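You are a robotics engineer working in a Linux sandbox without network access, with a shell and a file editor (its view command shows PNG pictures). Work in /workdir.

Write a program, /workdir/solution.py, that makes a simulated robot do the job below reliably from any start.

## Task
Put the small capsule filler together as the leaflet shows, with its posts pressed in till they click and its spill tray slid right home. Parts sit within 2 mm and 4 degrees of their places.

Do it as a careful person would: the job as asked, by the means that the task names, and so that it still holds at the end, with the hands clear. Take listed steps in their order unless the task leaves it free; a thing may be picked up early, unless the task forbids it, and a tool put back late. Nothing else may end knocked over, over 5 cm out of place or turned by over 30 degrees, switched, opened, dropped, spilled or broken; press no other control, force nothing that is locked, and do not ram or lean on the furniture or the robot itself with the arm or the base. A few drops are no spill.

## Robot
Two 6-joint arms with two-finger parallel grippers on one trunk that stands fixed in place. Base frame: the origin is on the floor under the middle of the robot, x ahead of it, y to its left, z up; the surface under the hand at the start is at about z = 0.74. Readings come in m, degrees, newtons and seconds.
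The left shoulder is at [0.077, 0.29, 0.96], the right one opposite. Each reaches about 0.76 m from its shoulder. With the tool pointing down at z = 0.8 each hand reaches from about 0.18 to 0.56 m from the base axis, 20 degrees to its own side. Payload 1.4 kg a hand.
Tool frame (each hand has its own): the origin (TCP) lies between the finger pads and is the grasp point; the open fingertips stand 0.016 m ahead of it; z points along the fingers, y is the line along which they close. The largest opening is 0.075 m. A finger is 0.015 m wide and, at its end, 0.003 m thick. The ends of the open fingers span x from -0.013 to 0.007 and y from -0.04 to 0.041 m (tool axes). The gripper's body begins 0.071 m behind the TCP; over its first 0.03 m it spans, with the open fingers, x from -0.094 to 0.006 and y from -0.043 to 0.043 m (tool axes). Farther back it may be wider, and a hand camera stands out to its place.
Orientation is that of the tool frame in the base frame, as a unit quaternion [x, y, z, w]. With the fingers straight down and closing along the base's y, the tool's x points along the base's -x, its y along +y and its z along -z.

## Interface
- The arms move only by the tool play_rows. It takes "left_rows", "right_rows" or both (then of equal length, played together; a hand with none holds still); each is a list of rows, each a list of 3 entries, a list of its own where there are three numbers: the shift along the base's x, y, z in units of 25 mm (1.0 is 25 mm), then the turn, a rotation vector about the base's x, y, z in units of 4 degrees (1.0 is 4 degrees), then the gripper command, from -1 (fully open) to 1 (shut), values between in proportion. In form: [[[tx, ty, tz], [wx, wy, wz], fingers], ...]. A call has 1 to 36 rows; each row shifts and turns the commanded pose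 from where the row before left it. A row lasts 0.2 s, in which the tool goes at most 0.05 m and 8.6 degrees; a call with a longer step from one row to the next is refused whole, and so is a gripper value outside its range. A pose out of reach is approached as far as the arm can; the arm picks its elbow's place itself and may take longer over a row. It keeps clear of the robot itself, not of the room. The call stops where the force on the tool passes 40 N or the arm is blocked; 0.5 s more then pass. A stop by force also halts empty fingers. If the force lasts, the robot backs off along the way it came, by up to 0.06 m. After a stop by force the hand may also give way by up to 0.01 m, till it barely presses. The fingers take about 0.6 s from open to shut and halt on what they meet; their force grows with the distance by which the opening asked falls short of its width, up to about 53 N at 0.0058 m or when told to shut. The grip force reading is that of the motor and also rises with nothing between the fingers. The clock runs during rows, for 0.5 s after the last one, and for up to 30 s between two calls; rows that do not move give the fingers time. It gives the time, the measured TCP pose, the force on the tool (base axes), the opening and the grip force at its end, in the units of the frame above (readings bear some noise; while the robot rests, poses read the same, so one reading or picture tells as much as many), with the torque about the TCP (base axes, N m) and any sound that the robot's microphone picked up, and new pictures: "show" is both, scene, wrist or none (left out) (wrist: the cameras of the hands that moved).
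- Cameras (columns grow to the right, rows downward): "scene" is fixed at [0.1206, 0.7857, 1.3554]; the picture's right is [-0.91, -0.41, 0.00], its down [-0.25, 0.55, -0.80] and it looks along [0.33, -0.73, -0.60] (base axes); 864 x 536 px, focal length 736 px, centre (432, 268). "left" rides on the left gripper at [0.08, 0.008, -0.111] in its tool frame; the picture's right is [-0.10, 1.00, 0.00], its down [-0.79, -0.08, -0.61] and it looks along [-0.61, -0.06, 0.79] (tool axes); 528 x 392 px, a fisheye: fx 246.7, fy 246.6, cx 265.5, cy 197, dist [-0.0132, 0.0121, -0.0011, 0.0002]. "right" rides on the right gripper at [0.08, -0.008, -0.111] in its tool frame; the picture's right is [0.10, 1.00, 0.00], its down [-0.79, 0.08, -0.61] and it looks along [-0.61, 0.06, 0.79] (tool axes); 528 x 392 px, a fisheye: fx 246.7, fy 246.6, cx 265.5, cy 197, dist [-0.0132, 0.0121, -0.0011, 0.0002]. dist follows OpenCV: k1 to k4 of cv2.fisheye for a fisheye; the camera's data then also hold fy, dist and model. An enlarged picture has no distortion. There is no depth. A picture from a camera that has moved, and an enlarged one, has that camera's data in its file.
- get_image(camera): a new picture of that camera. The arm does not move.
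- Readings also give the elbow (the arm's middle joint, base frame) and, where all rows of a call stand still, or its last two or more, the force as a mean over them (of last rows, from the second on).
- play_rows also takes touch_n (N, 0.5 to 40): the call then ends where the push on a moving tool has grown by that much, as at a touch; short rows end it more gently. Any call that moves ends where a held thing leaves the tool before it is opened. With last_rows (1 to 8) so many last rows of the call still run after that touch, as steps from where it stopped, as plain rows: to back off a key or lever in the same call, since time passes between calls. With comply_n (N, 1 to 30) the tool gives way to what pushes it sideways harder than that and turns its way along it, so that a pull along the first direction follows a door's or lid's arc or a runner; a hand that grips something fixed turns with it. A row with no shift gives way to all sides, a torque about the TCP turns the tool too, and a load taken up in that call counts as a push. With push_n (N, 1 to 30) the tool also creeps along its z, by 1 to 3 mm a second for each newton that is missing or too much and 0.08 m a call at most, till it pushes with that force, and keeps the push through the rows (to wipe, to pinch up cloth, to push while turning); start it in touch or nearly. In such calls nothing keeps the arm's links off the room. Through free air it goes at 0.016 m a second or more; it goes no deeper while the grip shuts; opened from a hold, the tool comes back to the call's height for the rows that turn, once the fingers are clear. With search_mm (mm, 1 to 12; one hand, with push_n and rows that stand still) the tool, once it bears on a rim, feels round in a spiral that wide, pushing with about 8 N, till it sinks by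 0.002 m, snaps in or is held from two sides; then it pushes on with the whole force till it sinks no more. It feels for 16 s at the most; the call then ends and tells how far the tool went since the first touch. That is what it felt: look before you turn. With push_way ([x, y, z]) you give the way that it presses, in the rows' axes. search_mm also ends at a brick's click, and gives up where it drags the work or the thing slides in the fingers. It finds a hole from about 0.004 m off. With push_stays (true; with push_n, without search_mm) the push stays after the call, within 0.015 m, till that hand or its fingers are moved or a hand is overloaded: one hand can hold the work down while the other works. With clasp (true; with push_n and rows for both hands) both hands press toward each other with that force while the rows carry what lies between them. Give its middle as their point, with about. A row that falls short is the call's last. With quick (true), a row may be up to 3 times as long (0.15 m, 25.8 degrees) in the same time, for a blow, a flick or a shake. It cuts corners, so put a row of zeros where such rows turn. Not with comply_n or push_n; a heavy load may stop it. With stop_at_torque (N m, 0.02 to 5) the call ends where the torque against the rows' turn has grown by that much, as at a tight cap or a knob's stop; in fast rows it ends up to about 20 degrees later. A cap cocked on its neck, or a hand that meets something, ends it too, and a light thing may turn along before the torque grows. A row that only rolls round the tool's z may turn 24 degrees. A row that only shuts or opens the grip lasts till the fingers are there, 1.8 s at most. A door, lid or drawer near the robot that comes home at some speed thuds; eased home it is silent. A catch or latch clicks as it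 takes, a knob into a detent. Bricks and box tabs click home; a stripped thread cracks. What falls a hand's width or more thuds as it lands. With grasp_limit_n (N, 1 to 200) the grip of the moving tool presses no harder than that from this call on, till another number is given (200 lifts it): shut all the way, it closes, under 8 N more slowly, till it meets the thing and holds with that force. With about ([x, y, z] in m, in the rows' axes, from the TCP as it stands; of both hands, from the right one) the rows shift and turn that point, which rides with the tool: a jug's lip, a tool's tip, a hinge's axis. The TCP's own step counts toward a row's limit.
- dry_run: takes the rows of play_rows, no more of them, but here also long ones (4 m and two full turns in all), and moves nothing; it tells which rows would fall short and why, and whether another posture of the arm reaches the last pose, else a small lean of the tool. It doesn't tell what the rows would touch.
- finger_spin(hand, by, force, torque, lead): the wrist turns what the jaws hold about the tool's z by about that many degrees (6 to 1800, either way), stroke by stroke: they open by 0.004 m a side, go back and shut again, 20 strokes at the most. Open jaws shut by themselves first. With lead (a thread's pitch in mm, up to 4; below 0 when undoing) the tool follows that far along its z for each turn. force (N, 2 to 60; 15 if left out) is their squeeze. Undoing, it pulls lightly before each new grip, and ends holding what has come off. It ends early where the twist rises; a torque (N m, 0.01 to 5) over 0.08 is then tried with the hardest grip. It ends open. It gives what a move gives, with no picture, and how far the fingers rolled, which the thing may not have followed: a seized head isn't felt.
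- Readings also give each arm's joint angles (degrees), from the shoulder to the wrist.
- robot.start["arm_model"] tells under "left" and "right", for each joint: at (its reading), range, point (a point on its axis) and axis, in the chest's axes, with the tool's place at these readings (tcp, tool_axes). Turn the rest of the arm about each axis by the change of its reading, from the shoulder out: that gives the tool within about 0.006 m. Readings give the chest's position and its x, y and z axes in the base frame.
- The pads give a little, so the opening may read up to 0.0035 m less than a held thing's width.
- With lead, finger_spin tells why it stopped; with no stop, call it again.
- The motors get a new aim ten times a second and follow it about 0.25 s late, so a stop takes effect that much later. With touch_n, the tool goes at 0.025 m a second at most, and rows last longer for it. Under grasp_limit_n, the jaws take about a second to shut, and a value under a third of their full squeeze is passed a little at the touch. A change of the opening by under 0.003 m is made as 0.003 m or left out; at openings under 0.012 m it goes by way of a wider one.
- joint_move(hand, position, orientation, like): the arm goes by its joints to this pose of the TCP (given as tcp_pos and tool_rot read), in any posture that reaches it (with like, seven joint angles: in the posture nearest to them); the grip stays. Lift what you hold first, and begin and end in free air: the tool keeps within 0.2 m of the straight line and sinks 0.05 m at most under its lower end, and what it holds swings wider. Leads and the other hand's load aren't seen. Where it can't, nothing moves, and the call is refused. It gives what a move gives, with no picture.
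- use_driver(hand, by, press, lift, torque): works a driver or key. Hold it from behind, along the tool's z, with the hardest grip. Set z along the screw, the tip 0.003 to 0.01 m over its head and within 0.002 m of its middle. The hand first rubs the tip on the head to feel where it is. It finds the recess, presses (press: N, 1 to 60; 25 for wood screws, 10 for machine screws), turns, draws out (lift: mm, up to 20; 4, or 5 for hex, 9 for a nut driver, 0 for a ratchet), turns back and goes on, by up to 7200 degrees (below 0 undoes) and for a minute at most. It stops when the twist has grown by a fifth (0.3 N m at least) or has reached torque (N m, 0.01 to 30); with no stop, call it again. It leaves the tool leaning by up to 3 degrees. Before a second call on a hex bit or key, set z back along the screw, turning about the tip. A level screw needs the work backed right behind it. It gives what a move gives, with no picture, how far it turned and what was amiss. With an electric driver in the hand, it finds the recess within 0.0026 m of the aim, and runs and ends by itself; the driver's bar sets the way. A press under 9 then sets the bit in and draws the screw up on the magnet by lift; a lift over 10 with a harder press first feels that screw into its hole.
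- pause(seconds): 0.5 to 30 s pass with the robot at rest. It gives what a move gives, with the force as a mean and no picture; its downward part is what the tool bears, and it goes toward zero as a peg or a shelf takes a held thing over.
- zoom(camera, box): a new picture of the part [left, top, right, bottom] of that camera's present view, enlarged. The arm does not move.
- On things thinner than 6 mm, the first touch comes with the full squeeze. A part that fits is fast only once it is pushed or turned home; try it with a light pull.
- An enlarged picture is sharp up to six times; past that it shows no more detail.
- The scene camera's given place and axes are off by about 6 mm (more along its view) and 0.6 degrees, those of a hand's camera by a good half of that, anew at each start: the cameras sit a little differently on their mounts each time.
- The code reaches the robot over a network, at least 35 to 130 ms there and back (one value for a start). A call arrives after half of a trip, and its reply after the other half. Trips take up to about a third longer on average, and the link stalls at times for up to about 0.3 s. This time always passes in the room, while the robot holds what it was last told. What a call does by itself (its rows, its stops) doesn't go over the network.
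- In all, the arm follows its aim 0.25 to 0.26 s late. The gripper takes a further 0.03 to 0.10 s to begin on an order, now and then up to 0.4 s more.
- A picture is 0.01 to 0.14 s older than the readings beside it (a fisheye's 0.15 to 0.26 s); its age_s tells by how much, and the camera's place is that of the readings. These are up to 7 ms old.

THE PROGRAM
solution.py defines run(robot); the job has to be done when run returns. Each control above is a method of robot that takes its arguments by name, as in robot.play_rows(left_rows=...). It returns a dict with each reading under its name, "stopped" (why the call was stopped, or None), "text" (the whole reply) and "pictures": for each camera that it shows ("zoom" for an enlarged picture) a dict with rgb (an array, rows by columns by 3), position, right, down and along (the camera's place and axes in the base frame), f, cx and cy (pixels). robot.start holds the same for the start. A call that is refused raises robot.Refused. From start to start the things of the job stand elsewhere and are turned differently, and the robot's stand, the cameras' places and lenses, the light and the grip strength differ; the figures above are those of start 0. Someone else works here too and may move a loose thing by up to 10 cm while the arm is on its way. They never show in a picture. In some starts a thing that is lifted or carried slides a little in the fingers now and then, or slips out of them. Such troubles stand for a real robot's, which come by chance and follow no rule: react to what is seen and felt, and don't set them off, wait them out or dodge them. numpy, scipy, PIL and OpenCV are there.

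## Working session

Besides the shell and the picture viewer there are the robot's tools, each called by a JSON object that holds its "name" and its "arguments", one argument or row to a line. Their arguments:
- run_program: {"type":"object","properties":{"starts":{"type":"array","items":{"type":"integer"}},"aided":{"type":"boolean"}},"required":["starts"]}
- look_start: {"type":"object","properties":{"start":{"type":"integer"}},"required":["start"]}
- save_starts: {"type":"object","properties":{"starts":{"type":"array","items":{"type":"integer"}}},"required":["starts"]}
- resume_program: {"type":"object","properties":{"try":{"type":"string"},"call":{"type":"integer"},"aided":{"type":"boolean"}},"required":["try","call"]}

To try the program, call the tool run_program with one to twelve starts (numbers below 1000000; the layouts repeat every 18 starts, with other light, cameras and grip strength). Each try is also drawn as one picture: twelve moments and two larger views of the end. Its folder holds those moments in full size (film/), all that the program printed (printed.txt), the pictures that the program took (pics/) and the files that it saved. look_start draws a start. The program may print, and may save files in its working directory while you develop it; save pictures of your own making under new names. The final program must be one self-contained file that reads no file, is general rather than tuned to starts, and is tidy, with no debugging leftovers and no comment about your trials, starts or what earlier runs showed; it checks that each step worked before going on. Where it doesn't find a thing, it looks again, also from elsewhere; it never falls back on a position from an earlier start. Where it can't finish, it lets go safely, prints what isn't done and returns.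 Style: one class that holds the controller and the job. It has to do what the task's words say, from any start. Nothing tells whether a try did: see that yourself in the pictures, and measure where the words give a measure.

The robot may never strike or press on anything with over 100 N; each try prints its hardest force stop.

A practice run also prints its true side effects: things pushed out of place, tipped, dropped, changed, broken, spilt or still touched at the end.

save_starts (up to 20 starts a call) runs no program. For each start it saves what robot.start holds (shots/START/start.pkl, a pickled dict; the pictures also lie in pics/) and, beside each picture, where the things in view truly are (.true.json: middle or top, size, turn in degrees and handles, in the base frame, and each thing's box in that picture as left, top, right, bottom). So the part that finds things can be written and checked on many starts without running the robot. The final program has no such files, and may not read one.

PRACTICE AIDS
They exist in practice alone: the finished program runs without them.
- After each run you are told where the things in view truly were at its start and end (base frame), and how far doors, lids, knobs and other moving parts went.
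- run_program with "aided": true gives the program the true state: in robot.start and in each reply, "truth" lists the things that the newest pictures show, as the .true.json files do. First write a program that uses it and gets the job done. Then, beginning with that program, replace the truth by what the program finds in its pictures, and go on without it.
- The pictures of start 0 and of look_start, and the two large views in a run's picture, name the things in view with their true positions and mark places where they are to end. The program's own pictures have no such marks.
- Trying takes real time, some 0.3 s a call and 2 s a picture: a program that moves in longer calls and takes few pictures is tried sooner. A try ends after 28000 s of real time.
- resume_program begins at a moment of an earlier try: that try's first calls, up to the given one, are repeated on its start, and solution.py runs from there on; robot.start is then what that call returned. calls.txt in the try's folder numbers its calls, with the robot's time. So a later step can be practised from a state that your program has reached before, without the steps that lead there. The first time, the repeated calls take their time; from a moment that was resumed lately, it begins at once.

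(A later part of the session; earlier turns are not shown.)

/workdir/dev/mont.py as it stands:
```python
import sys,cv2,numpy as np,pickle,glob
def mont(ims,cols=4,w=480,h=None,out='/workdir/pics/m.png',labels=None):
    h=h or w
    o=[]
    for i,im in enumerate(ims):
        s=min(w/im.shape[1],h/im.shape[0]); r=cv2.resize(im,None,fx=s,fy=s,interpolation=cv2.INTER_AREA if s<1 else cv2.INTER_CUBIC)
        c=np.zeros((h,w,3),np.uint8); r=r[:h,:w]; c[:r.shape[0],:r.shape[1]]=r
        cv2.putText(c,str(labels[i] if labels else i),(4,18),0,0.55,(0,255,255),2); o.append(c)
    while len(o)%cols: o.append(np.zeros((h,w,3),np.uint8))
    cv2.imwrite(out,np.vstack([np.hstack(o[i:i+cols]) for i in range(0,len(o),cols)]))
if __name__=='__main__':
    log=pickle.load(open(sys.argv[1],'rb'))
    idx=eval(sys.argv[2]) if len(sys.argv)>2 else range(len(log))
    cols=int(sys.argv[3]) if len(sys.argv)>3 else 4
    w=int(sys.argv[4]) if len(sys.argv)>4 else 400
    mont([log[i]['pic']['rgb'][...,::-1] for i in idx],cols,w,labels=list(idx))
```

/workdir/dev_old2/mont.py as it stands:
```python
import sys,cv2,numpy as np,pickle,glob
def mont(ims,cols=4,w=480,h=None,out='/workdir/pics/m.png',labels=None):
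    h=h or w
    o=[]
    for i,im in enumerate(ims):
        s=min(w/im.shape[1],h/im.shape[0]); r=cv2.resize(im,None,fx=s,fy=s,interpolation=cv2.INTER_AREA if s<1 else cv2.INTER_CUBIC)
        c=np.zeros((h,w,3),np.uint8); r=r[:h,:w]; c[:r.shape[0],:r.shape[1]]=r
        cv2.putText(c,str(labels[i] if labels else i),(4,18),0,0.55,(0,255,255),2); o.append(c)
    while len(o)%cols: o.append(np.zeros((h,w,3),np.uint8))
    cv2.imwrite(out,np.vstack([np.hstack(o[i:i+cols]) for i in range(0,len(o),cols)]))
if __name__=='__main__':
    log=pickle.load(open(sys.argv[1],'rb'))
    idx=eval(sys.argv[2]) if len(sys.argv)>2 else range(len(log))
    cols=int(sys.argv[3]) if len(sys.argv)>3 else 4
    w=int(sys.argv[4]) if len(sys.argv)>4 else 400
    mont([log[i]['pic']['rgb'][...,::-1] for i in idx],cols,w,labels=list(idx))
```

{"name": "run_program", "arguments": {
  "starts": [100,101,102,103,104,105,106,107,108,109,110,111]
}}

```text
start 100: the program ran to its end; ended at 808 s after 461 calls; force stops 0; side effects: none; picture: runs/049_start100/film.png
truly, at the start (base frame, m): filler base middle [0.42, 0.036, 0.751], turned -38.0 degrees; spill tray middle [0.358, 0.338, 0.753], turned 13.0 degrees; spacer middle [0.341, 0.254, 0.753], turned 42.0 degrees; spacer middle [0.329, 0.173, 0.749], turned -118.0 degrees; spacer middle [0.296, 0.462, 0.753], turned 25.0 degrees; spacer middle [0.335, 0.456, 0.753], turned 34.0 degrees; narrow body plate middle [0.342, -0.201, 0.748], turned -70.0 degrees; narrow middle plate middle [0.419, -0.173, 0.748], turned -70.0 degrees; narrow capping plate middle [0.265, -0.229, 0.75], turned -70.0 degrees; narrow tamper middle [0.377, -0.341, 0.761], turned 65.0 degrees; guide post middle [0.456, 0.432, 0.777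], turned -86.0 degrees; guide post middle [0.46, 0.376, 0.777], turned -86.0 degrees; guide post middle [0.463, 0.321, 0.777], turned -86.0 degrees; guide post middle [0.467, 0.265, 0.777], turned -86.0 degrees; post tray middle [0.377, 0.343, 0.747], turned -86.0 degrees; plate tray middle [0.355, -0.235, 0.744], turned -70.0 degrees
truly, at the end (base frame, m): filler base middle [0.346, 0.026, 0.751], turned -131.0 degrees; spill tray middle [0.336, 0.034, 0.765], turned -131.0 degrees; spacer middle [0.374, 0.083, 0.768], turned -1.0 degrees; spacer middle [0.292, -0.01, 0.768], turned -133.0 degrees; spacer middle [0.398, 0.062, 0.768], turned -141.0 degrees; spacer middle [0.317, -0.031, 0.768], turned -43.0 degrees; narrow body plate middle [0.345, 0.025, 0.782], turned 49.0 degrees; narrow middle plate middle [0.345, 0.025, 0.791], turned -131.0 degrees; narrow capping plate middle [0.345, 0.025, 0.801], turned -131.0 degrees; narrow tamper middle [0.345, 0.025, 0.814], turned 49.0 degrees; guide post middle [0.398, 0.062, 0.78], turned -147.0 degrees; guide post middle [0.317, -0.031, 0.78], turned -141.0 degrees; guide post middle [0.374, 0.083, 0.78], turned -131.0 degrees; guide post middle [0.293, -0.01, 0.78], turned -118.0 degrees; post tray middle [0.375, 0.343, 0.747], turned -86.0 degrees; plate tray middle [0.35, -0.222, 0.744], turned -68.0 degrees
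The capsule filler is put together.

start 101: the program ran to its end; ended at 803 s after 464 calls; force stops 0; side effects: none; picture: runs/049_start101/film.png
truly, at the start (base frame, m): filler base middle [0.443, -0.021, 0.751], turned -157.0 degrees; spill tray middle [0.27, 0.248, 0.753], turned 103.0 degrees; spacer middle [0.258, 0.143, 0.753], turned 40.0 degrees; spacer middle [0.338, 0.363, 0.753], turned -2.0 degrees; spacer middle [0.516, 0.18, 0.746], turned 79.0 degrees; spacer middle [0.302, 0.351, 0.753], turned -166.0 degrees; narrow body plate middle [0.403, -0.322, 0.748], turned -95.0 degrees; narrow middle plate middle [0.484, -0.328, 0.748], turned -95.0 degrees; narrow capping plate middle [0.321, -0.315, 0.75], turned -95.0 degrees; narrow tamper middle [0.321, -0.466, 0.761], turned 175.0 degrees; guide post middle [0.427, 0.335, 0.777], turned -87.0 degrees; guide post middle [0.43, 0.279, 0.777], turned -87.0 degrees; guide post middle [0.432, 0.223, 0.777], turned -87.0 degrees; guide post middle [0.435, 0.167, 0.777], turned -87.0 degrees; post tray middle [0.346, 0.247, 0.747], turned -87.0 degrees; plate tray middle [0.4, -0.357, 0.744], turned -95.0 degrees
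truly, at the end (base frame, m): filler base middle [0.336, -0.022, 0.751], turned -135.0 degrees; spill tray middle [0.327, -0.013, 0.765], turned -135.0 degrees; spacer middle [0.281, -0.056, 0.768], turned 31.0 degrees; spacer middle [0.391, 0.01, 0.768], turned -76.0 degrees; spacer middle [0.368, 0.033, 0.768], turned -127.0 degrees; spacer middle [0.304, -0.078, 0.768], turned 137.0 degrees; narrow body plate middle [0.336, -0.023, 0.782], turned -135.0 degrees; narrow middle plate middle [0.336, -0.023, 0.791], turned -135.0 degrees; narrow capping plate middle [0.336, -0.023, 0.801], turned -135.0 degrees; narrow tamper middle [0.336, -0.023, 0.814], turned -135.0 degrees; guide post middle [0.391, 0.011, 0.78], turned -138.0 degrees; guide post middle [0.304, -0.078, 0.78], turned -128.0 degrees; guide post middle [0.368, 0.033, 0.78], turned -120.0 degrees; guide post middle [0.281, -0.055, 0.78], turned -113.0 degrees; plate tray middle [0.4, -0.357, 0.744], turned -95.0 degrees; post tray middle [0.346, 0.247, 0.747], turned -87.0 degrees
The capsule filler is put together.

start 102: the program ran to its end; ended at 837 s after 471 calls; force stops 0; side effects: none; picture: runs/049_start102/film.png
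truly, at the start (base frame, m): filler base middle [0.337, 0.049, 0.751], turned 56.0 degrees; spill tray middle [0.308, 0.359, 0.753], turned 154.0 degrees; spacer middle [0.46, 0.351, 0.753], turned 3.0 degrees; spacer middle [0.493, 0.249, 0.753], turned -111.0 degrees; spacer middle [0.417, 0.258, 0.753], turned -146.0 degrees; spacer middle [0.236, 0.252, 0.753], turned 169.0 degrees; narrow body plate middle [0.342, -0.178, 0.748], turned -81.0 degrees; narrow middle plate middle [0.423, -0.165, 0.748], turned -81.0 degrees; narrow capping plate middle [0.261, -0.19, 0.75], turned -81.0 degrees; narrow tamper middle [0.331, -0.301, 0.761], turned -3.0 degrees; guide post middle [0.424, 0.403, 0.777], turned -81.0 degrees; guide post middle [0.433, 0.348, 0.777], turned -81.0 degrees; guide post middle [0.441, 0.292, 0.777], turned -81.0 degrees; guide post middle [0.45, 0.237, 0.777], turned -81.0 degrees; plate tray middle [0.347, -0.213, 0.744], turned -81.0 degrees; post tray middle [0.353, 0.307, 0.747], turned -81.0 degrees
truly, at the end (base frame, m): filler base middle [0.34, 0.033, 0.751], turned -130.0 degrees; spill tray middle [0.331, 0.042, 0.765], turned -130.0 degrees; spacer middle [0.392, 0.07, 0.768], turned -78.0 degrees; spacer middle [0.312, -0.025, 0.768], turned -148.0 degrees; spacer middle [0.288, -0.004, 0.768], turned 179.0 degrees; spacer middle [0.368, 0.091, 0.768], turned 147.0 degrees; narrow body plate middle [0.341, 0.033, 0.782], turned -131.0 degrees; narrow middle plate middle [0.341, 0.033, 0.791], turned 49.0 degrees; narrow capping plate middle [0.34, 0.033, 0.801], turned -131.0 degrees; narrow tamper middle [0.34, 0.032, 0.814], turned 49.0 degrees; guide post middle [0.393, 0.07, 0.78], turned -141.0 degrees; guide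 post middle [0.312, -0.025, 0.78], turned -130.0 degrees; guide post middle [0.368, 0.09, 0.78], turned -120.0 degrees; guide post middle [0.288, -0.004, 0.78], turned -113.0 degrees; post tray middle [0.353, 0.307, 0.747], turned -81.0 degrees; plate tray middle [0.347, -0.213, 0.744], turned -81.0 degrees
The capsule filler is put together.

start 103: the program ran to its end; ended at 812 s after 455 calls; force stops 0; side effects: none; picture: runs/049_start103/film.png
truly, at the start (base frame, m): filler base middle [0.378, 0.051, 0.751], turned 178.0 degrees; spill tray middle [0.369, 0.337, 0.753], turned -97.0 degrees; spacer middle [0.373, 0.444, 0.753], turned 137.0 degrees; spacer middle [0.544, 0.228, 0.753], turned 54.0 degrees; spacer middle [0.404, 0.254, 0.753], turned 134.0 degrees; spacer middle [0.46, 0.364, 0.753], turned -17.0 degrees; narrow body plate middle [0.43, -0.168, 0.748], turned -82.0 degrees; narrow middle plate middle [0.511, -0.156, 0.748], turned -82.0 degrees; narrow capping plate middle [0.349, -0.18, 0.75], turned -82.0 degrees; narrow tamper middle [0.448, -0.291, 0.761], turned 8.0 degrees; guide post middle [0.525, 0.403, 0.777], turned -97.0 degrees; guide post middle [0.519, 0.348, 0.777], turned -97.0 degrees; guide post middle [0.512, 0.292, 0.777], turned -97.0 degrees; guide post middle [0.506, 0.237, 0.777], turned -97.0 degrees; plate tray middle [0.435, -0.204, 0.744], turned -82.0 degrees; post tray middle [0.431, 0.33, 0.747], turned -97.0 degrees
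truly, at the end (base frame, m): filler base middle [0.386, 0.045, 0.751], turned -134.0 degrees; spill tray middle [0.377, 0.054, 0.765], turned -134.0 degrees; spacer middle [0.441, 0.078, 0.768], turned 71.0 degrees; spacer middle [0.331, 0.012, 0.768], turned 99.0 degrees; spacer middle [0.354, -0.01, 0.768], turned -65.0 degrees; narrow body plate middle [0.386, 0.045, 0.782], turned -134.0 degrees; narrow middle plate middle [0.386, 0.045, 0.791], turned -134.0 degrees; narrow capping plate middle [0.385, 0.045, 0.801], turned -134.0 degrees; narrow tamper middle [0.385, 0.045, 0.814], turned 46.0 degrees; guide post middle [0.44, 0.079, 0.78], turned -153.0 degrees; guide post middle [0.354, -0.01, 0.78], turned -147.0 degrees; guide post middle [0.417, 0.101, 0.78], turned -140.0 degrees; guide post middle [0.331, 0.012, 0.78], turned -132.0 degrees; post tray middle [0.431, 0.33, 0.747], turned -97.0 degrees; plate tray middle [0.435, -0.204, 0.744], turned -82.0 degrees
The capsule filler is put together.

start 104: the program ran to its end; ended at 837 s after 477 calls; force stops 0; side effects: none; picture: runs/049_start104/film.png
truly, at the start (base frame, m): filler base middle [0.489, -0.035, 0.751], turned -46.0 degrees; spill tray middle [0.399, 0.225, 0.753], turned -88.0 degrees; spacer middle [0.517, 0.259, 0.753], turned -58.0 degrees; spacer middle [0.451, 0.103, 0.753], turned 14.0 degrees; spacer middle [0.379, 0.344, 0.753], turned 132.0 degrees; spacer middle [0.515, 0.223, 0.753], turned -172.0 degrees; narrow body plate middle [0.458, -0.297, 0.748], turned -69.0 degrees; narrow middle plate middle [0.534, -0.268, 0.748], turned -69.0 degrees; narrow capping plate middle [0.381, -0.326, 0.75], turned -69.0 degrees; narrow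 tamper middle [0.554, -0.392, 0.761], turned 7.0 degrees; guide post middle [0.544, 0.314, 0.777], turned -88.0 degrees; guide post middle [0.546, 0.258, 0.777], turned -88.0 degrees; guide post middle [0.547, 0.202, 0.777], turned -88.0 degrees; guide post middle [0.549, 0.146, 0.777], turned -88.0 degrees; post tray middle [0.462, 0.227, 0.747], turned -88.0 degrees; plate tray middle [0.47, -0.331, 0.744], turned -69.0 degrees
truly, at the end (base frame, m): filler base middle [0.413, -0.035, 0.751], turned -144.0 degrees; spill tray middle [0.405, -0.024, 0.765], turned -144.0 degrees; spacer middle [0.373, -0.083, 0.768], turned -119.0 degrees; spacer middle [0.353, -0.058, 0.768], turned -51.0 degrees; spacer middle [0.473, -0.011, 0.768], turned 69.0 degrees; spacer middle [0.454, 0.014, 0.768], turned 147.0 degrees; narrow body plate middle [0.413, -0.035, 0.782], turned 36.0 degrees; narrow middle plate middle [0.414, -0.035, 0.791], turned 36.0 degrees; narrow capping plate middle [0.413, -0.035, 0.801], turned 36.0 degrees; narrow tamper middle [0.414, -0.034, 0.814], turned 36.0 degrees; guide post middle [0.473, -0.011, 0.78], turned -144.0 degrees; guide post middle [0.372, -0.084, 0.78], turned -136.0 degrees; guide post middle [0.454, 0.015, 0.78], turned -131.0 degrees; guide post middle [0.354, -0.058, 0.78], turned -125.0 degrees; plate tray middle [0.47, -0.331, 0.744], turned -69.0 degrees; post tray middle [0.462, 0.227, 0.747], turned -88.0 degrees
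The capsule filler is put together.

start 105: the program ran to its end; ended at 1143 s after 596 calls; force stops 0; side effects: none; picture: runs/049_start105/film.png
truly, at the start (base frame, m): filler base middle [0.438, -0.076, 0.751], turned 95.0 degrees; spill tray middle [0.4, 0.21, 0.753], turned -102.0 degrees; spacer middle [0.532, 0.345, 0.753], turned 57.0 degrees; spacer middle [0.403, 0.336, 0.753], turned 60.0 degrees; spacer middle [0.585, 0.082, 0.749], turned -47.0 degrees; spacer middle [0.514, 0.179, 0.753], turned -139.0 degrees; narrow body plate middle [0.476, -0.316, 0.748], turned -105.0 degrees; narrow middle plate middle [0.555, -0.338, 0.748], turned -105.0 degrees; narrow capping plate middle [0.397, -0.295, 0.75], turned -105.0 degrees; narrow tamper middle [0.443, -0.436, 0.761], turned -15.0 degrees; guide post middle [0.545, 0.309, 0.777], turned -90.0 degrees; guide post middle [0.545, 0.253, 0.777], turned -90.0 degrees; guide post middle [0.545, 0.197, 0.777], turned -90.0 degrees; guide post middle [0.545, 0.141, 0.777], turned -90.0 degrees; plate tray middle [0.467, -0.351, 0.744], turned -105.0 degrees; post tray middle [0.46, 0.225, 0.747], turned -90.0 degrees
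truly, at the end (base frame, m): filler base middle [0.364, -0.067, 0.751], turned -124.0 degrees; spill tray middle [0.353, -0.06, 0.765], turned -124.0 degrees; spacer middle [0.412, -0.025, 0.768], turned -56.0 degrees; spacer middle [0.343, -0.127, 0.768], turned -11.0 degrees; spacer middle [0.317, -0.11, 0.768], turned -60.0 degrees; spacer middle [0.386, -0.006, 0.768], turned -151.0 degrees; narrow body plate middle [0.365, -0.067, 0.782], turned -124.0 degrees; narrow middle plate middle [0.364, -0.067, 0.791], turned 56.0 degrees; narrow capping plate middle [0.364, -0.067, 0.801], turned -124.0 degrees; narrow tamper middle [0.364, -0.067, 0.814], turned 56.0 degrees; guide post middle [0.412, -0.024, 0.78], turned -126.0 degrees; guide post middle [0.343, -0.128, 0.78], turned -116.0 degrees; guide post middle [0.385, -0.007, 0.78], turned -111.0 degrees; guide post middle [0.317, -0.11, 0.78], turned -106.0 degrees; post tray middle [0.348, 0.18, 0.747], turned -109.0 degrees; plate tray middle [0.467, -0.351, 0.744], turned -105.0 degrees
Trying again: the spacer slipped out of the fingers
The capsule filler is put together.

start 106: the program ran to its end; ended at 901 s after 498 calls; force stops 0; side effects: none; picture: runs/049_start106/film.png
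truly, at the start (base frame, m): filler base middle [0.403, 0.003, 0.751], turned -93.0 degrees; spill tray middle [0.374, 0.315, 0.753], turned 67.0 degrees; spacer middle [0.453, 0.283, 0.753], turned -43.0 degrees; spacer middle [0.281, 0.163, 0.753], turned 68.0 degrees; spacer middle [0.455, 0.391, 0.753], turned 130.0 degrees; spacer middle [0.572, 0.172, 0.746], turned -70.0 degrees; narrow body plate middle [0.429, -0.242, 0.748], turned -96.0 degrees; narrow middle plate middle [0.51, -0.25, 0.748], turned -96.0 degrees; narrow capping plate middle [0.347, -0.234, 0.75], turned -96.0 degrees; narrow tamper middle [0.417, -0.366, 0.761], turned -6.0 degrees; guide post middle [0.498, 0.361, 0.777], turned -91.0 degrees; guide post middle [0.497, 0.305, 0.777], turned -91.0 degrees; guide post middle [0.496, 0.249, 0.777], turned -91.0 degrees; guide post middle [0.495, 0.193, 0.777], turned -91.0 degrees; plate tray middle [0.425, -0.278, 0.744], turned -96.0 degrees; post tray middle [0.411, 0.278, 0.747], turned -91.0 degrees
truly, at the end (base frame, m): filler base middle [0.42, -0.023, 0.751], turned -140.0 degrees; spill tray middle [0.413, -0.012, 0.765], turned -140.0 degrees; spacer middle [0.383, -0.074, 0.768], turned -88.0 degrees; spacer middle [0.362, -0.05, 0.768], turned 108.0 degrees; spacer middle [0.479, 0.005, 0.768], turned 8.0 degrees; spacer middle [0.458, 0.03, 0.768], turned 57.0 degrees; narrow body plate middle [0.42, -0.022, 0.782], turned -141.0 degrees; narrow middle plate middle [0.42, -0.022, 0.791], turned -141.0 degrees; narrow capping plate middle [0.42, -0.023, 0.801], turned -140.0 degrees; narrow tamper middle [0.419, -0.023, 0.814], turned 40.0 degrees; guide post middle [0.478, 0.005, 0.78], turned -150.0 degrees;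 guide post middle [0.383, -0.074, 0.78], turned -142.0 degrees; guide post middle [0.458, 0.029, 0.78], turned -134.0 degrees; guide post middle [0.363, -0.05, 0.78], turned -127.0 degrees; post tray middle [0.411, 0.279, 0.747], turned -91.0 degrees; plate tray middle [0.425, -0.278, 0.744], turned -96.0 degrees
The capsule filler is put together.

start 107: the program ran to its end; ended at 1381 s after 793 calls; force stops 0; side effects: none; picture: runs/049_start107/film.png
truly, at the start (base frame, m): filler base middle [0.528, 0.025, 0.751], turned 19.0 degrees; spill tray middle [0.367, 0.293, 0.753], turned -62.0 degrees; spacer middle [0.608, 0.192, 0.749], turned 9.0 degrees; spacer middle [0.539, 0.175, 0.746], turned 63.0 degrees; spacer middle [0.453, 0.43, 0.753], turned 16.0 degrees; spacer middle [0.518, 0.484, 0.746], turned -3.0 degrees; narrow body plate middle [0.503, -0.192, 0.748], turned -90.0 degrees; narrow middle plate middle [0.585, -0.192, 0.748], turned -90.0 degrees; narrow capping plate middle [0.421, -0.192, 0.75], turned -90.0 degrees; narrow tamper middle [0.502, -0.316, 0.761], turned 0.0 degrees; guide post middle [0.545, 0.409, 0.777], turned -90.0 degrees; guide post middle [0.545, 0.353, 0.777], turned -90.0 degrees; guide post middle [0.545, 0.297, 0.777], turned -90.0 degrees; guide post middle [0.545, 0.241, 0.777], turned -90.0 degrees; plate tray middle [0.503, -0.228, 0.744], turned -90.0 degrees; post tray middle [0.46, 0.325, 0.747], turned -90.0 degrees
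truly, at the end (base frame, m): filler base middle [0.414, 0.046, 0.751], turned -134.0 degrees; spill tray middle [0.404, 0.054, 0.765], turned -134.0 degrees; spacer middle [0.468, 0.079, 0.768], turned -22.0 degrees; spacer middle [0.359, 0.012, 0.768], turned -142.0 degrees; spacer middle [0.445, 0.101, 0.768], turned -48.0 degrees; spacer middle [0.382, -0.01, 0.768], turned -156.0 degrees; narrow body plate middle [0.414, 0.046, 0.782], turned -134.0 degrees; narrow middle plate middle [0.414, 0.046, 0.791], turned -134.0 degrees; narrow capping plate middle [0.413, 0.046, 0.801], turned -134.0 degrees; narrow tamper middle [0.414, 0.046, 0.814], turned 46.0 degrees; guide post middle [0.468, 0.079, 0.78], turned -147.0 degrees; guide post middle [0.382, -0.01, 0.78], turned -144.0 degrees; guide post middle [0.445, 0.101, 0.78], turned -132.0 degrees; guide post middle [0.359, 0.012, 0.78], turned -124.0 degrees; post tray middle [0.46, 0.325, 0.747], turned -90.0 degrees; plate tray middle [0.503, -0.228, 0.744], turned -90.0 degrees
Trying again: the left arm stopped: row 6 (row 6: the arm would meet the robot's body; short by 0.003 m and 0.0 degrees)
Trying again: the spacer could not be taken
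Trying again: the spacer could not be taken
Trying again: the spacer could not be taken
Trying again: the spacer was not found
The capsule filler is put together.

start 108: the program ran to its end; ended at 572 s after 272 calls; force stops 0; side effects: none; picture: runs/049_start108/film.png
truly, at the start (base frame, m): filler base middle [0.363, 0.001, 0.751], turned 171.0 degrees; spill tray middle [0.31, 0.252, 0.753], turned -77.0 degrees; spacer middle [0.505, 0.24, 0.753], turned -165.0 degrees; spacer middle [0.457, 0.407, 0.753], turned -67.0 degrees; spacer middle [0.361, 0.369, 0.753], turned 67.0 degrees; spacer middle [0.352, 0.151, 0.753], turned -156.0 degrees; narrow body plate middle [0.367, -0.209, 0.748], turned -93.0 degrees; narrow middle plate middle [0.448, -0.214, 0.748], turned -93.0 degrees; narrow capping plate middle [0.285, -0.204, 0.75], turned -93.0 degrees; narrow tamper middle [0.359, -0.333, 0.761], turned -3.0 degrees; guide post middle [0.436, 0.367, 0.777], turned -77.0 degrees; guide post middle [0.448, 0.313, 0.777], turned -77.0 degrees; guide post middle [0.461, 0.258, 0.777], turned -77.0 degrees; guide post middle [0.473, 0.204, 0.777], turned -77.0 degrees; post tray middle [0.372, 0.266, 0.747], turned -77.0 degrees; plate tray middle [0.364, -0.245, 0.744], turned -93.0 degrees
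truly, at the end (base frame, m): filler base middle [0.255, 0.009, 0.751], turned -134.0 degrees; spill tray middle [0.327, 0.254, 0.753], turned -60.0 degrees; spacer middle [0.505, 0.24, 0.753], turned -165.0 degrees; spacer middle [0.457, 0.407, 0.753], turned -67.0 degrees; spacer middle [0.361, 0.369, 0.753], turned 67.0 degrees; spacer middle [0.352, 0.151, 0.753], turned -156.0 degrees; narrow body plate middle [0.367, -0.209, 0.748], turned -93.0 degrees; narrow middle plate middle [0.448, -0.214, 0.748], turned -93.0 degrees; narrow capping plate middle [0.285, -0.204, 0.75], turned -93.0 degrees; narrow tamper middle [0.359, -0.333, 0.761], turned -3.0 degrees; guide post middle [0.436, 0.367, 0.777], turned -77.0 degrees; guide post middle [0.448, 0.313, 0.777], turned -77.0 degrees; guide post middle [0.461, 0.258, 0.777], turned -77.0 degrees; guide post middle [0.473, 0.204, 0.777], turned -77.0 degrees; plate tray middle [0.364, -0.245, 0.744], turned -93.0 degrees; post tray middle [0.372, 0.266, 0.747], turned -77.0 degrees
Trying again: the base is not where it stood
Trying again: the spill tray can't be brought to its place
Trying again: the left arm stopped: row 14 (row 14: the arm would meet the robot's body; short by 0.004 m and 1.0 degrees)
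Trying again: the left arm stopped: row 3 (row 3: the arm would meet the robot's body; short by 0.018 m and 1.0 degrees)
Trying again: the left arm stopped: row 15 (row 15: the arm would meet the robot's body; short by 0.006 m and 1.0 degrees)
Trying again: the left arm stopped: row 2 (row 2: the arm would meet the robot's body; short by 0.01 m and 0.0 degrees)
Trying again: the left arm stopped: row 13 (row 13: the arm would meet the robot's body; short by 0.005 m and 1.0 degrees)
Trying again: the left arm stopped: row 2 (row 2: the arm would meet the robot's body; short by 0.003 m and 0.0 degrees)
Trying again: the left arm stopped: row 15 (row 15: the arm would meet the robot's body; short by 0.006 m and 1.0 degrees)
Trying again: the left arm stopped: row 3 (row 3: the arm would meet the robot's body; short by 0.02 m and 1.0 degrees)
Trying again: the left arm stopped: row 13 (row 13: the arm would meet the robot's body; short by 0.005 m and 1.0 degrees)
Trying again: the spill tray can't be brought to its place
Giving up: the spill tray could not be fitted
Not fitted: spill tray, post, post, post, post, spacer, spacer, spacer, spacer, blue plate, yellow plate, red plate, tamper

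start 109: the program ran to its end; ended at 867 s after 480 calls; force stops 0; side effects: none; picture: runs/049_start109/film.png
truly, at the start (base frame, m): filler base middle [0.441, -0.068, 0.751], turned 99.0 degrees; spill tray middle [0.383, 0.217, 0.753], turned -81.0 degrees; spacer middle [0.494, 0.196, 0.753], turned -67.0 degrees; spacer middle [0.529, 0.353, 0.753], turned -164.0 degrees; spacer middle [0.468, 0.142, 0.753], turned -61.0 degrees; spacer middle [0.343, 0.122, 0.753], turned -113.0 degrees; narrow body plate middle [0.454, -0.298, 0.748], turned -82.0 degrees; narrow middle plate middle [0.535, -0.286, 0.748], turned -82.0 degrees; narrow capping plate middle [0.373, -0.31, 0.75], turned -82.0 degrees; narrow tamper middle [0.376, -0.461, 0.761], turned 6.0 degrees; guide post middle [0.516, 0.323, 0.777], turned -81.0 degrees; guide post middle [0.525, 0.268, 0.777], turned -81.0 degrees; guide post middle [0.533, 0.213, 0.777], turned -81.0 degrees; guide post middle [0.542, 0.157, 0.777], turned -81.0 degrees; post tray middle [0.445, 0.227, 0.747], turned -81.0 degrees; plate tray middle [0.46, -0.333, 0.744], turned -82.0 degrees
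truly, at the end (base frame, m): filler base middle [0.399, -0.041, 0.751], turned -142.0 degrees; spill tray middle [0.392, -0.031, 0.765], turned -142.0 degrees; spacer middle [0.361, -0.092, 0.768], turned -102.0 degrees; spacer middle [0.458, -0.016, 0.768], turned 140.0 degrees; spacer middle [0.438, 0.009, 0.768], turned -90.0 degrees; spacer middle [0.34, -0.067, 0.768], turned -160.0 degrees; narrow body plate middle [0.399, -0.042, 0.782], turned -142.0 degrees; narrow middle plate middle [0.399, -0.042, 0.791], turned -142.0 degrees; narrow capping plate middle [0.399, -0.042, 0.801], turned -142.0 degrees; narrow tamper middle [0.398, -0.042, 0.814], turned 38.0 degrees; guide post middle [0.458, -0.016, 0.78], turned -132.0 degrees; guide post middle [0.36, -0.092, 0.78], turned -128.0 degrees; guide post middle [0.438, 0.009, 0.78], turned -123.0 degrees; guide post middle [0.341, -0.067, 0.78], turned -117.0 degrees; plate tray middle [0.46, -0.333, 0.744], turned -82.0 degrees; post tray middle [0.445, 0.227, 0.747], turned -81.0 degrees
The capsule filler is put together.

start 110: the program ran to its end; ended at 1344 s after 620 calls; force stops 1, the hardest at 41 N; side effects: filler tray b is still touched; picture: runs/049_start110/film.png
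truly, at the start (base frame, m): filler base middle [0.401, 0.092, 0.751], turned -139.0 degrees; spill tray middle [0.28, 0.332, 0.753], turned -85.0 degrees; spacer middle [0.296, 0.458, 0.753], turned 110.0 degrees; spacer middle [0.358, 0.286, 0.753], turned 12.0 degrees; spacer middle [0.478, 0.259, 0.753], turned 32.0 degrees; spacer middle [0.262, 0.41, 0.753], turned 160.0 degrees; narrow body plate middle [0.345, -0.213, 0.748], turned -91.0 degrees; narrow middle plate middle [0.427, -0.215, 0.748], turned -91.0 degrees; narrow capping plate middle [0.263, -0.211, 0.75], turned -91.0 degrees; narrow tamper middle [0.42, -0.359, 0.761], turned -94.0 degrees; guide post middle [0.421, 0.428, 0.777], turned -85.0 degrees; guide post middle [0.425, 0.373, 0.777], turned -85.0 degrees; guide post middle [0.43, 0.317, 0.777], turned -85.0 degrees; guide post middle [0.435, 0.261, 0.777], turned -85.0 degrees; plate tray middle [0.344, -0.249, 0.744], turned -91.0 degrees; post tray middle [0.343, 0.338, 0.747], turned -85.0 degrees
truly, at the end (base frame, m): filler base middle [0.351, 0.018, 0.751], turned -133.0 degrees; spill tray middle [0.341, 0.027, 0.765], turned -133.0 degrees; spacer middle [0.296, 0.458, 0.753], turned 110.0 degrees; spacer middle [0.358, 0.286, 0.753], turned 12.0 degrees; spacer middle [0.478, 0.258, 0.753], turned 32.0 degrees; spacer middle [0.261, 0.41, 0.753], turned 160.0 degrees; narrow body plate middle [0.253, -0.014, 0.803], turned -154.0 degrees; narrow middle plate middle [0.276, -0.086, 0.813], turned -153.0 degrees; narrow capping plate middle [0.159, 0.028, 0.762], turned -179.0 degrees; narrow tamper middle [0.166, -0.141, 0.777], turned -155.0 degrees; guide post middle [0.417, 0.265, 0.777], turned -113.0 degrees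; guide post middle [0.321, -0.038, 0.78], turned -143.0 degrees; guide post middle [0.382, 0.074, 0.78], turned -131.0 degrees; guide post middle [0.298, -0.016, 0.78], turned -123.0 degrees; post tray middle [0.343, 0.338, 0.747], turned -85.0 degrees; plate tray middle [0.237, -0.028, 0.791], turned -155.0 degrees
Trying again: the left arm stopped: stopped in row 16 (left hand): the held thing left the tool; the commanded pose is now the measured one
Trying again: there is no way to take the lying post
Trying again: there is no way to take the lying post
Trying again: the left arm stopped: row 5 (row 5: the arm would meet the robot's body; short by 0.014 m and 1.0 degrees)
Trying again: the post was not found
Trying again: the left arm stopped: row 3 (row 3: the arm would meet the robot's body; short by 0.005 m and 2.0 degrees)
Trying again: the left arm stopped: stopped in row 27 (left hand): the held thing left the tool; the commanded pose is now the measured one
Trying again: there is no way to take the lying post
Trying again: the left arm stopped: stopped in row 9 (left hand): the force on the tool passed its limit at 41 N (the readings are from after the stop); the commanded pose is now the measured one
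Trying again: there is no way to take the lying post
Trying again: there is no way to take the lying post
Trying again: there is no way to take the lying post
Trying again: there is no way to take the lying post
Giving up: the post could not be fitted
Not fitted: post, spacer, spacer, spacer, spacer, blue plate, yellow plate, red plate, tamper

start 111: the program ran to its end; ended at 863 s after 479 calls; force stops 0; side effects: none; picture: runs/049_start111/film.png
truly, at the start (base frame, m): filler base middle [0.451, 0.102, 0.751], turned -52.0 degrees; spill tray middle [0.294, 0.444, 0.753], turned 111.0 degrees; spacer middle [0.286, 0.274, 0.753], turned 97.0 degrees; spacer middle [0.411, 0.507, 0.753], turned -163.0 degrees; spacer middle [0.323, 0.332, 0.753], turned -151.0 degrees; spacer middle [0.445, 0.276, 0.753], turned -111.0 degrees; narrow body plate middle [0.389, -0.136, 0.748], turned -85.0 degrees; narrow middle plate middle [0.47, -0.129, 0.748], turned -85.0 degrees; narrow capping plate middle [0.307, -0.143, 0.75], turned -85.0 degrees; narrow tamper middle [0.392, -0.314, 0.759], turned -175.0 degrees; guide post middle [0.451, 0.475, 0.777], turned -87.0 degrees; guide post middle [0.453, 0.419, 0.777], turned -87.0 degrees; guide post middle [0.456, 0.363, 0.777], turned -87.0 degrees; guide post middle [0.458, 0.307, 0.777], turned -87.0 degrees; plate tray middle [0.392, -0.172, 0.744], turned -85.0 degrees; post tray middle [0.37, 0.388, 0.747], turned -87.0 degrees
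truly, at the end (base frame, m): filler base middle [0.362, 0.077, 0.751], turned -129.0 degrees; spill tray middle [0.352, 0.085, 0.765], turned -130.0 degrees; spacer middle [0.31, 0.039, 0.768], turned 73.0 degrees; spacer middle [0.414, 0.115, 0.768], turned 129.0 degrees; spacer middle [0.335, 0.018, 0.768], turned 159.0 degrees; spacer middle [0.389, 0.135, 0.768], turned -104.0 degrees; narrow body plate middle [0.362, 0.077, 0.782], turned -130.0 degrees; narrow middle plate middle [0.362, 0.076, 0.791], turned -130.0 degrees; narrow capping plate middle [0.362, 0.076, 0.801], turned -130.0 degrees; narrow tamper middle [0.361, 0.076, 0.814], turned -129.0 degrees; guide post middle [0.414, 0.114, 0.78], turned -151.0 degrees; guide post middle [0.335, 0.019, 0.78], turned -144.0 degrees; guide post middle [0.389, 0.135, 0.78], turned -140.0 degrees; guide post middle [0.31, 0.039, 0.78], turned -128.0 degrees; post tray middle [0.37, 0.387, 0.747], turned -87.0 degrees; plate tray middle [0.392, -0.172, 0.744], turned -85.0 degrees
The capsule filler is put together.
```

View /workdir/runs/049_start110/film.png

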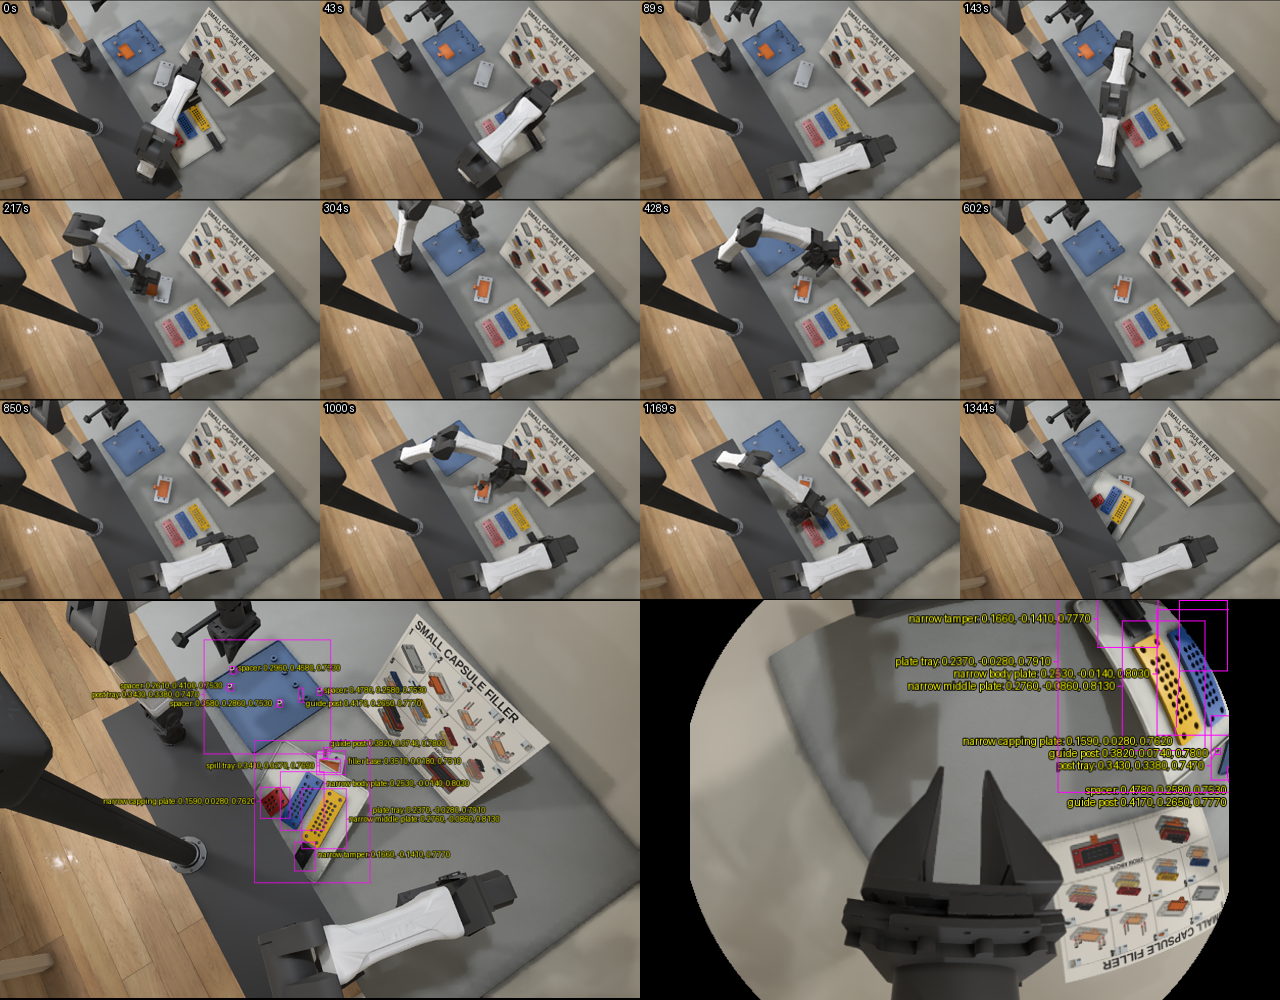

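View /workdir/runs/049_start105/film.png

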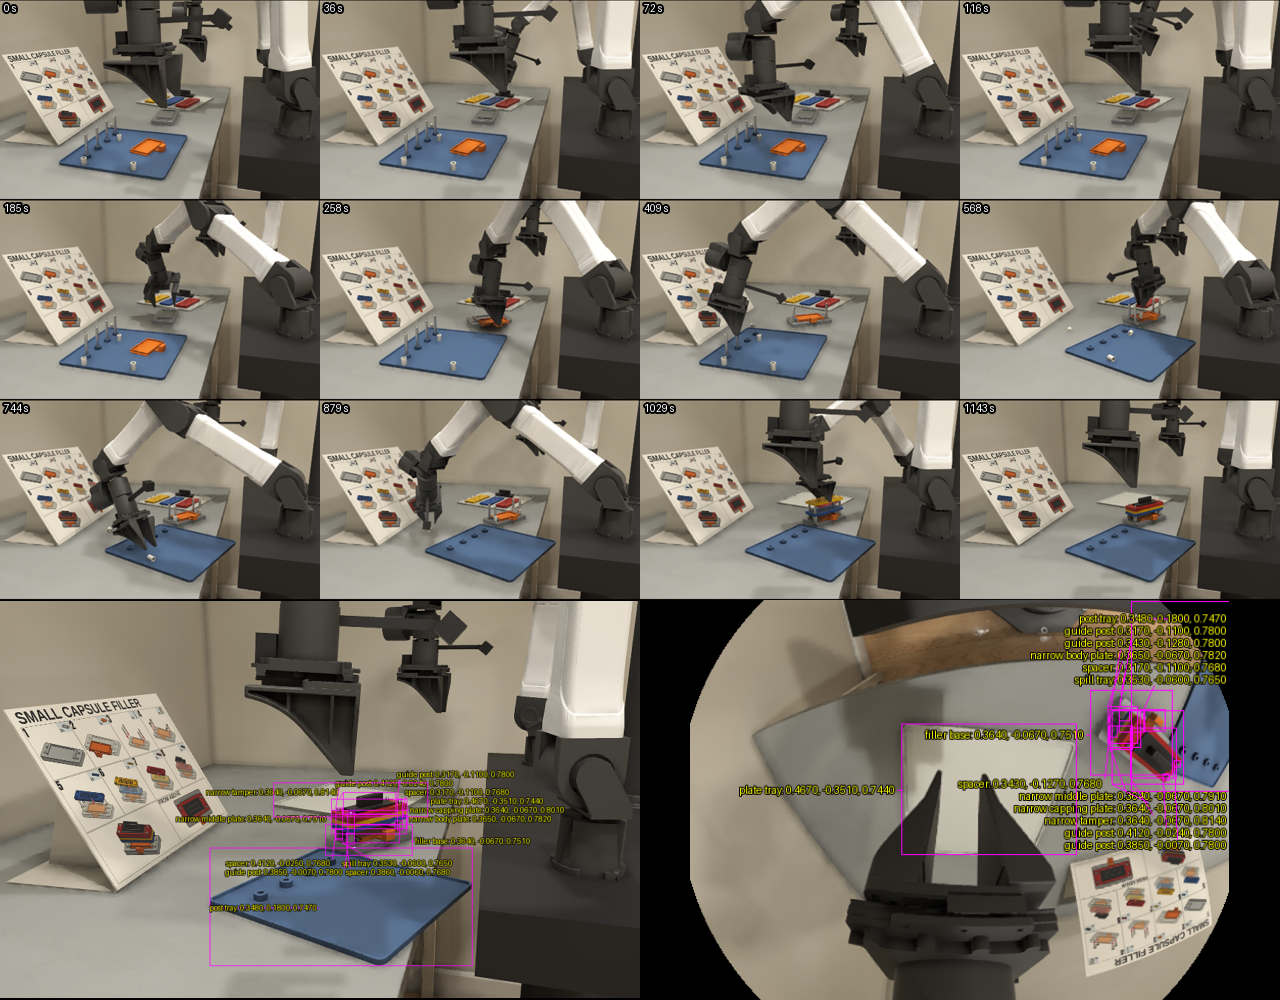

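```bash
cd /workdir; cp solution.py dev/build_049.py; ls runs/049_start110 runs/049_start110/film; ls runs/049_start110/pics | wc -l; head -5 runs/049_start110/calls.txt | cut -c1-220; cat dev/v.py
```

```text
runs/049_start110:
calls.txt
film
film.png
pics
printed.txt
solution.py

runs/049_start110/film:
00_0s.png
01_43s.png
02_89s.png
03_143s.png
04_217s.png
05_304s.png
06_428s.png
07_602s.png
08_850s.png
09_1000s.png
10_1169s.png
11_1344s.png
534
1 2.7 s play_rows
2 6.3 s play_rows
3 8.1 s play_rows
4 8.2 s zoom
5 10.0 s play_rows
import sys,glob,cv2
sys.path.insert(0,'/workdir/dev')
from mont import mont
# v.py "glob" "idx" cols w
ims=[];lab=[]
for d in sorted(glob.glob('/workdir/runs/'+sys.argv[1])):
    for i in eval(sys.argv[2]):
        im=cv2.imread('%s/dbg/%03d.jpg'%(d,i))
        if im is not None: ims.append(im);lab.append('%s:%d'%(d.split('start')[1],i) if '*' in sys.argv[1] else i)
cols=int(sys.argv[3]) if len(sys.argv)>3 else 4
mont(ims,cols,int(sys.argv[4]) if len(sys.argv)>4 else min(528,1980//cols),labels=lab)
```

```bash
cd /workdir; ls runs/049_start105/pics | head -8; awk '{t=$2; if (t>400 && t<580) print}' runs/049_start105/calls.txt | awk '{printf "%s:%s:%s ", $1,int($2),substr($4,1,1)}'; echo; cat runs/049_start105/pics/$(ls runs/049_start105/pics | grep json | sed -n 20p); cat dev/mont.py; cat dev/whole.py dev/drops.py dev/moved.py
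```

```text
000_left.json
000_left.png
000_right.json
000_right.png
000_scene.json
000_scene.png
005_zoom.json
005_zoom.png
206:402:p 207:402:z 208:404:p 209:405:z 210:407:p 211:409:p 212:410:p 213:413:p 214:413:z 215:421:p 216:421:z 217:422:z 218:425:p 219:425:z 220:426:z 221:428:p 222:431:p 223:433:p 224:435:p 225:437:p 226:437:z 227:437:z 228:441:p 229:442:p 230:445:p 231:445:z 232:446:z 233:452:p 234:452:z 235:454:p 236:455:z 237:457:p 238:459:p 239:461:p 240:463:p 241:464:z 242:469:p 243:469:z 244:471:z 245:474:p 246:474:z 247:474:z 248:477:p 249:479:p 250:482:p 251:484:p 252:487:p 253:489:p 254:491:p 255:494:p 256:496:p 257:497:p 258:498:z 259:498:z 260:502:p 261:503:p 262:506:p 263:506:z 264:507:z 265:511:p 266:511:z 267:513:p 268:513:z 269:515:p 270:517:p 271:523:p 272:525:p 273:526:z 274:531:p 275:531:z 276:532:z 277:534:z 278:538:p 279:538:z 280:539:z 281:543:p 282:543:z 283:544:z 284:550:p 285:550:z 286:551:z 287:554:p 288:554:z 289:557:p 290:557:z 291:560:p 292:560:z 293:567:p 294:567:z 295:569:p 296:569:z 297:571:p 298:573:p 299:576:p 300:577:p 
{"position": [0.3237, 0.2556, 1.094], "right": [0.2621, 0.9649, 0.0153], "down": [0.6507, -0.1884, 0.7356], "along": [0.7127, -0.1828, -0.6773], "f": 425.6, "cx": 249.1, "cy": 505.1, "age_s": 0.211}import sys,cv2,numpy as np,pickle,glob
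def mont(ims,cols=4,w=480,h=None,out='/workdir/pics/m.png',labels=None):
    h=h or w
    o=[]
    for i,im in enumerate(ims):
        s=min(w/im.shape[1],h/im.shape[0]); r=cv2.resize(im,None,fx=s,fy=s,interpolation=cv2.INTER_AREA if s<1 else cv2.INTER_CUBIC)
        c=np.zeros((h,w,3),np.uint8); r=r[:h,:w]; c[:r.shape[0],:r.shape[1]]=r
        cv2.putText(c,str(labels[i] if labels else i),(4,18),0,0.55,(0,255,255),2); o.append(c)
    while len(o)%cols: o.append(np.zeros((h,w,3),np.uint8))
    cv2.imwrite(out,np.vstack([np.hstack(o[i:i+cols]) for i in range(0,len(o),cols)]))
if __name__=='__main__':
    log=pickle.load(open(sys.argv[1],'rb'))
    idx=eval(sys.argv[2]) if len(sys.argv)>2 else range(len(log))
    cols=int(sys.argv[3]) if len(sys.argv)>3 else 4
    w=int(sys.argv[4]) if len(sys.argv)>4 else 400
    mont([log[i]['pic']['rgb'][...,::-1] for i in idx],cols,w,labels=list(idx))
import sys; sys.path.insert(0,'/workdir/dev')
from debug import *
@guard
def run(robot):
    s=Debug(robot); s.keep=1
    whole(s,s.assemble)
import sys; sys.path.insert(0,'/workdir/dev')
from debug import *
@guard
def run(robot):
    s=Debug(robot); s.keep=1; s.rng=np.random.default_rng(int(os.getcwd().split('start')[-1])); s.drops=dict(tray=.3,post=.5,spacer=.5,plate=.5,tamper=.8)
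    whole(s,s.assemble)
import re,glob,sys
for lg in sorted(sum([glob.glob('/workdir/runs/%s_start*/log.txt'%r) for r in sys.argv[1:]],[])):
    L=open(lg).read().splitlines(); out=[]
    for i,l in enumerate(L):
        m=re.match(r'\[(\d+)\] grip (\D+) [\d.]+ ',l)
        if m:
            nxt=[x for x in L[i+1:i+3]]
            if not any('] trim' in x or '] hook' in x or 'at grip' in x for x in L[i+1:i+4]) and not re.search(r'\] grip',L[i+2]):
                out.append('%s@%s'%(m[2],m[1]))
    print(lg.split('/')[3],out)
```

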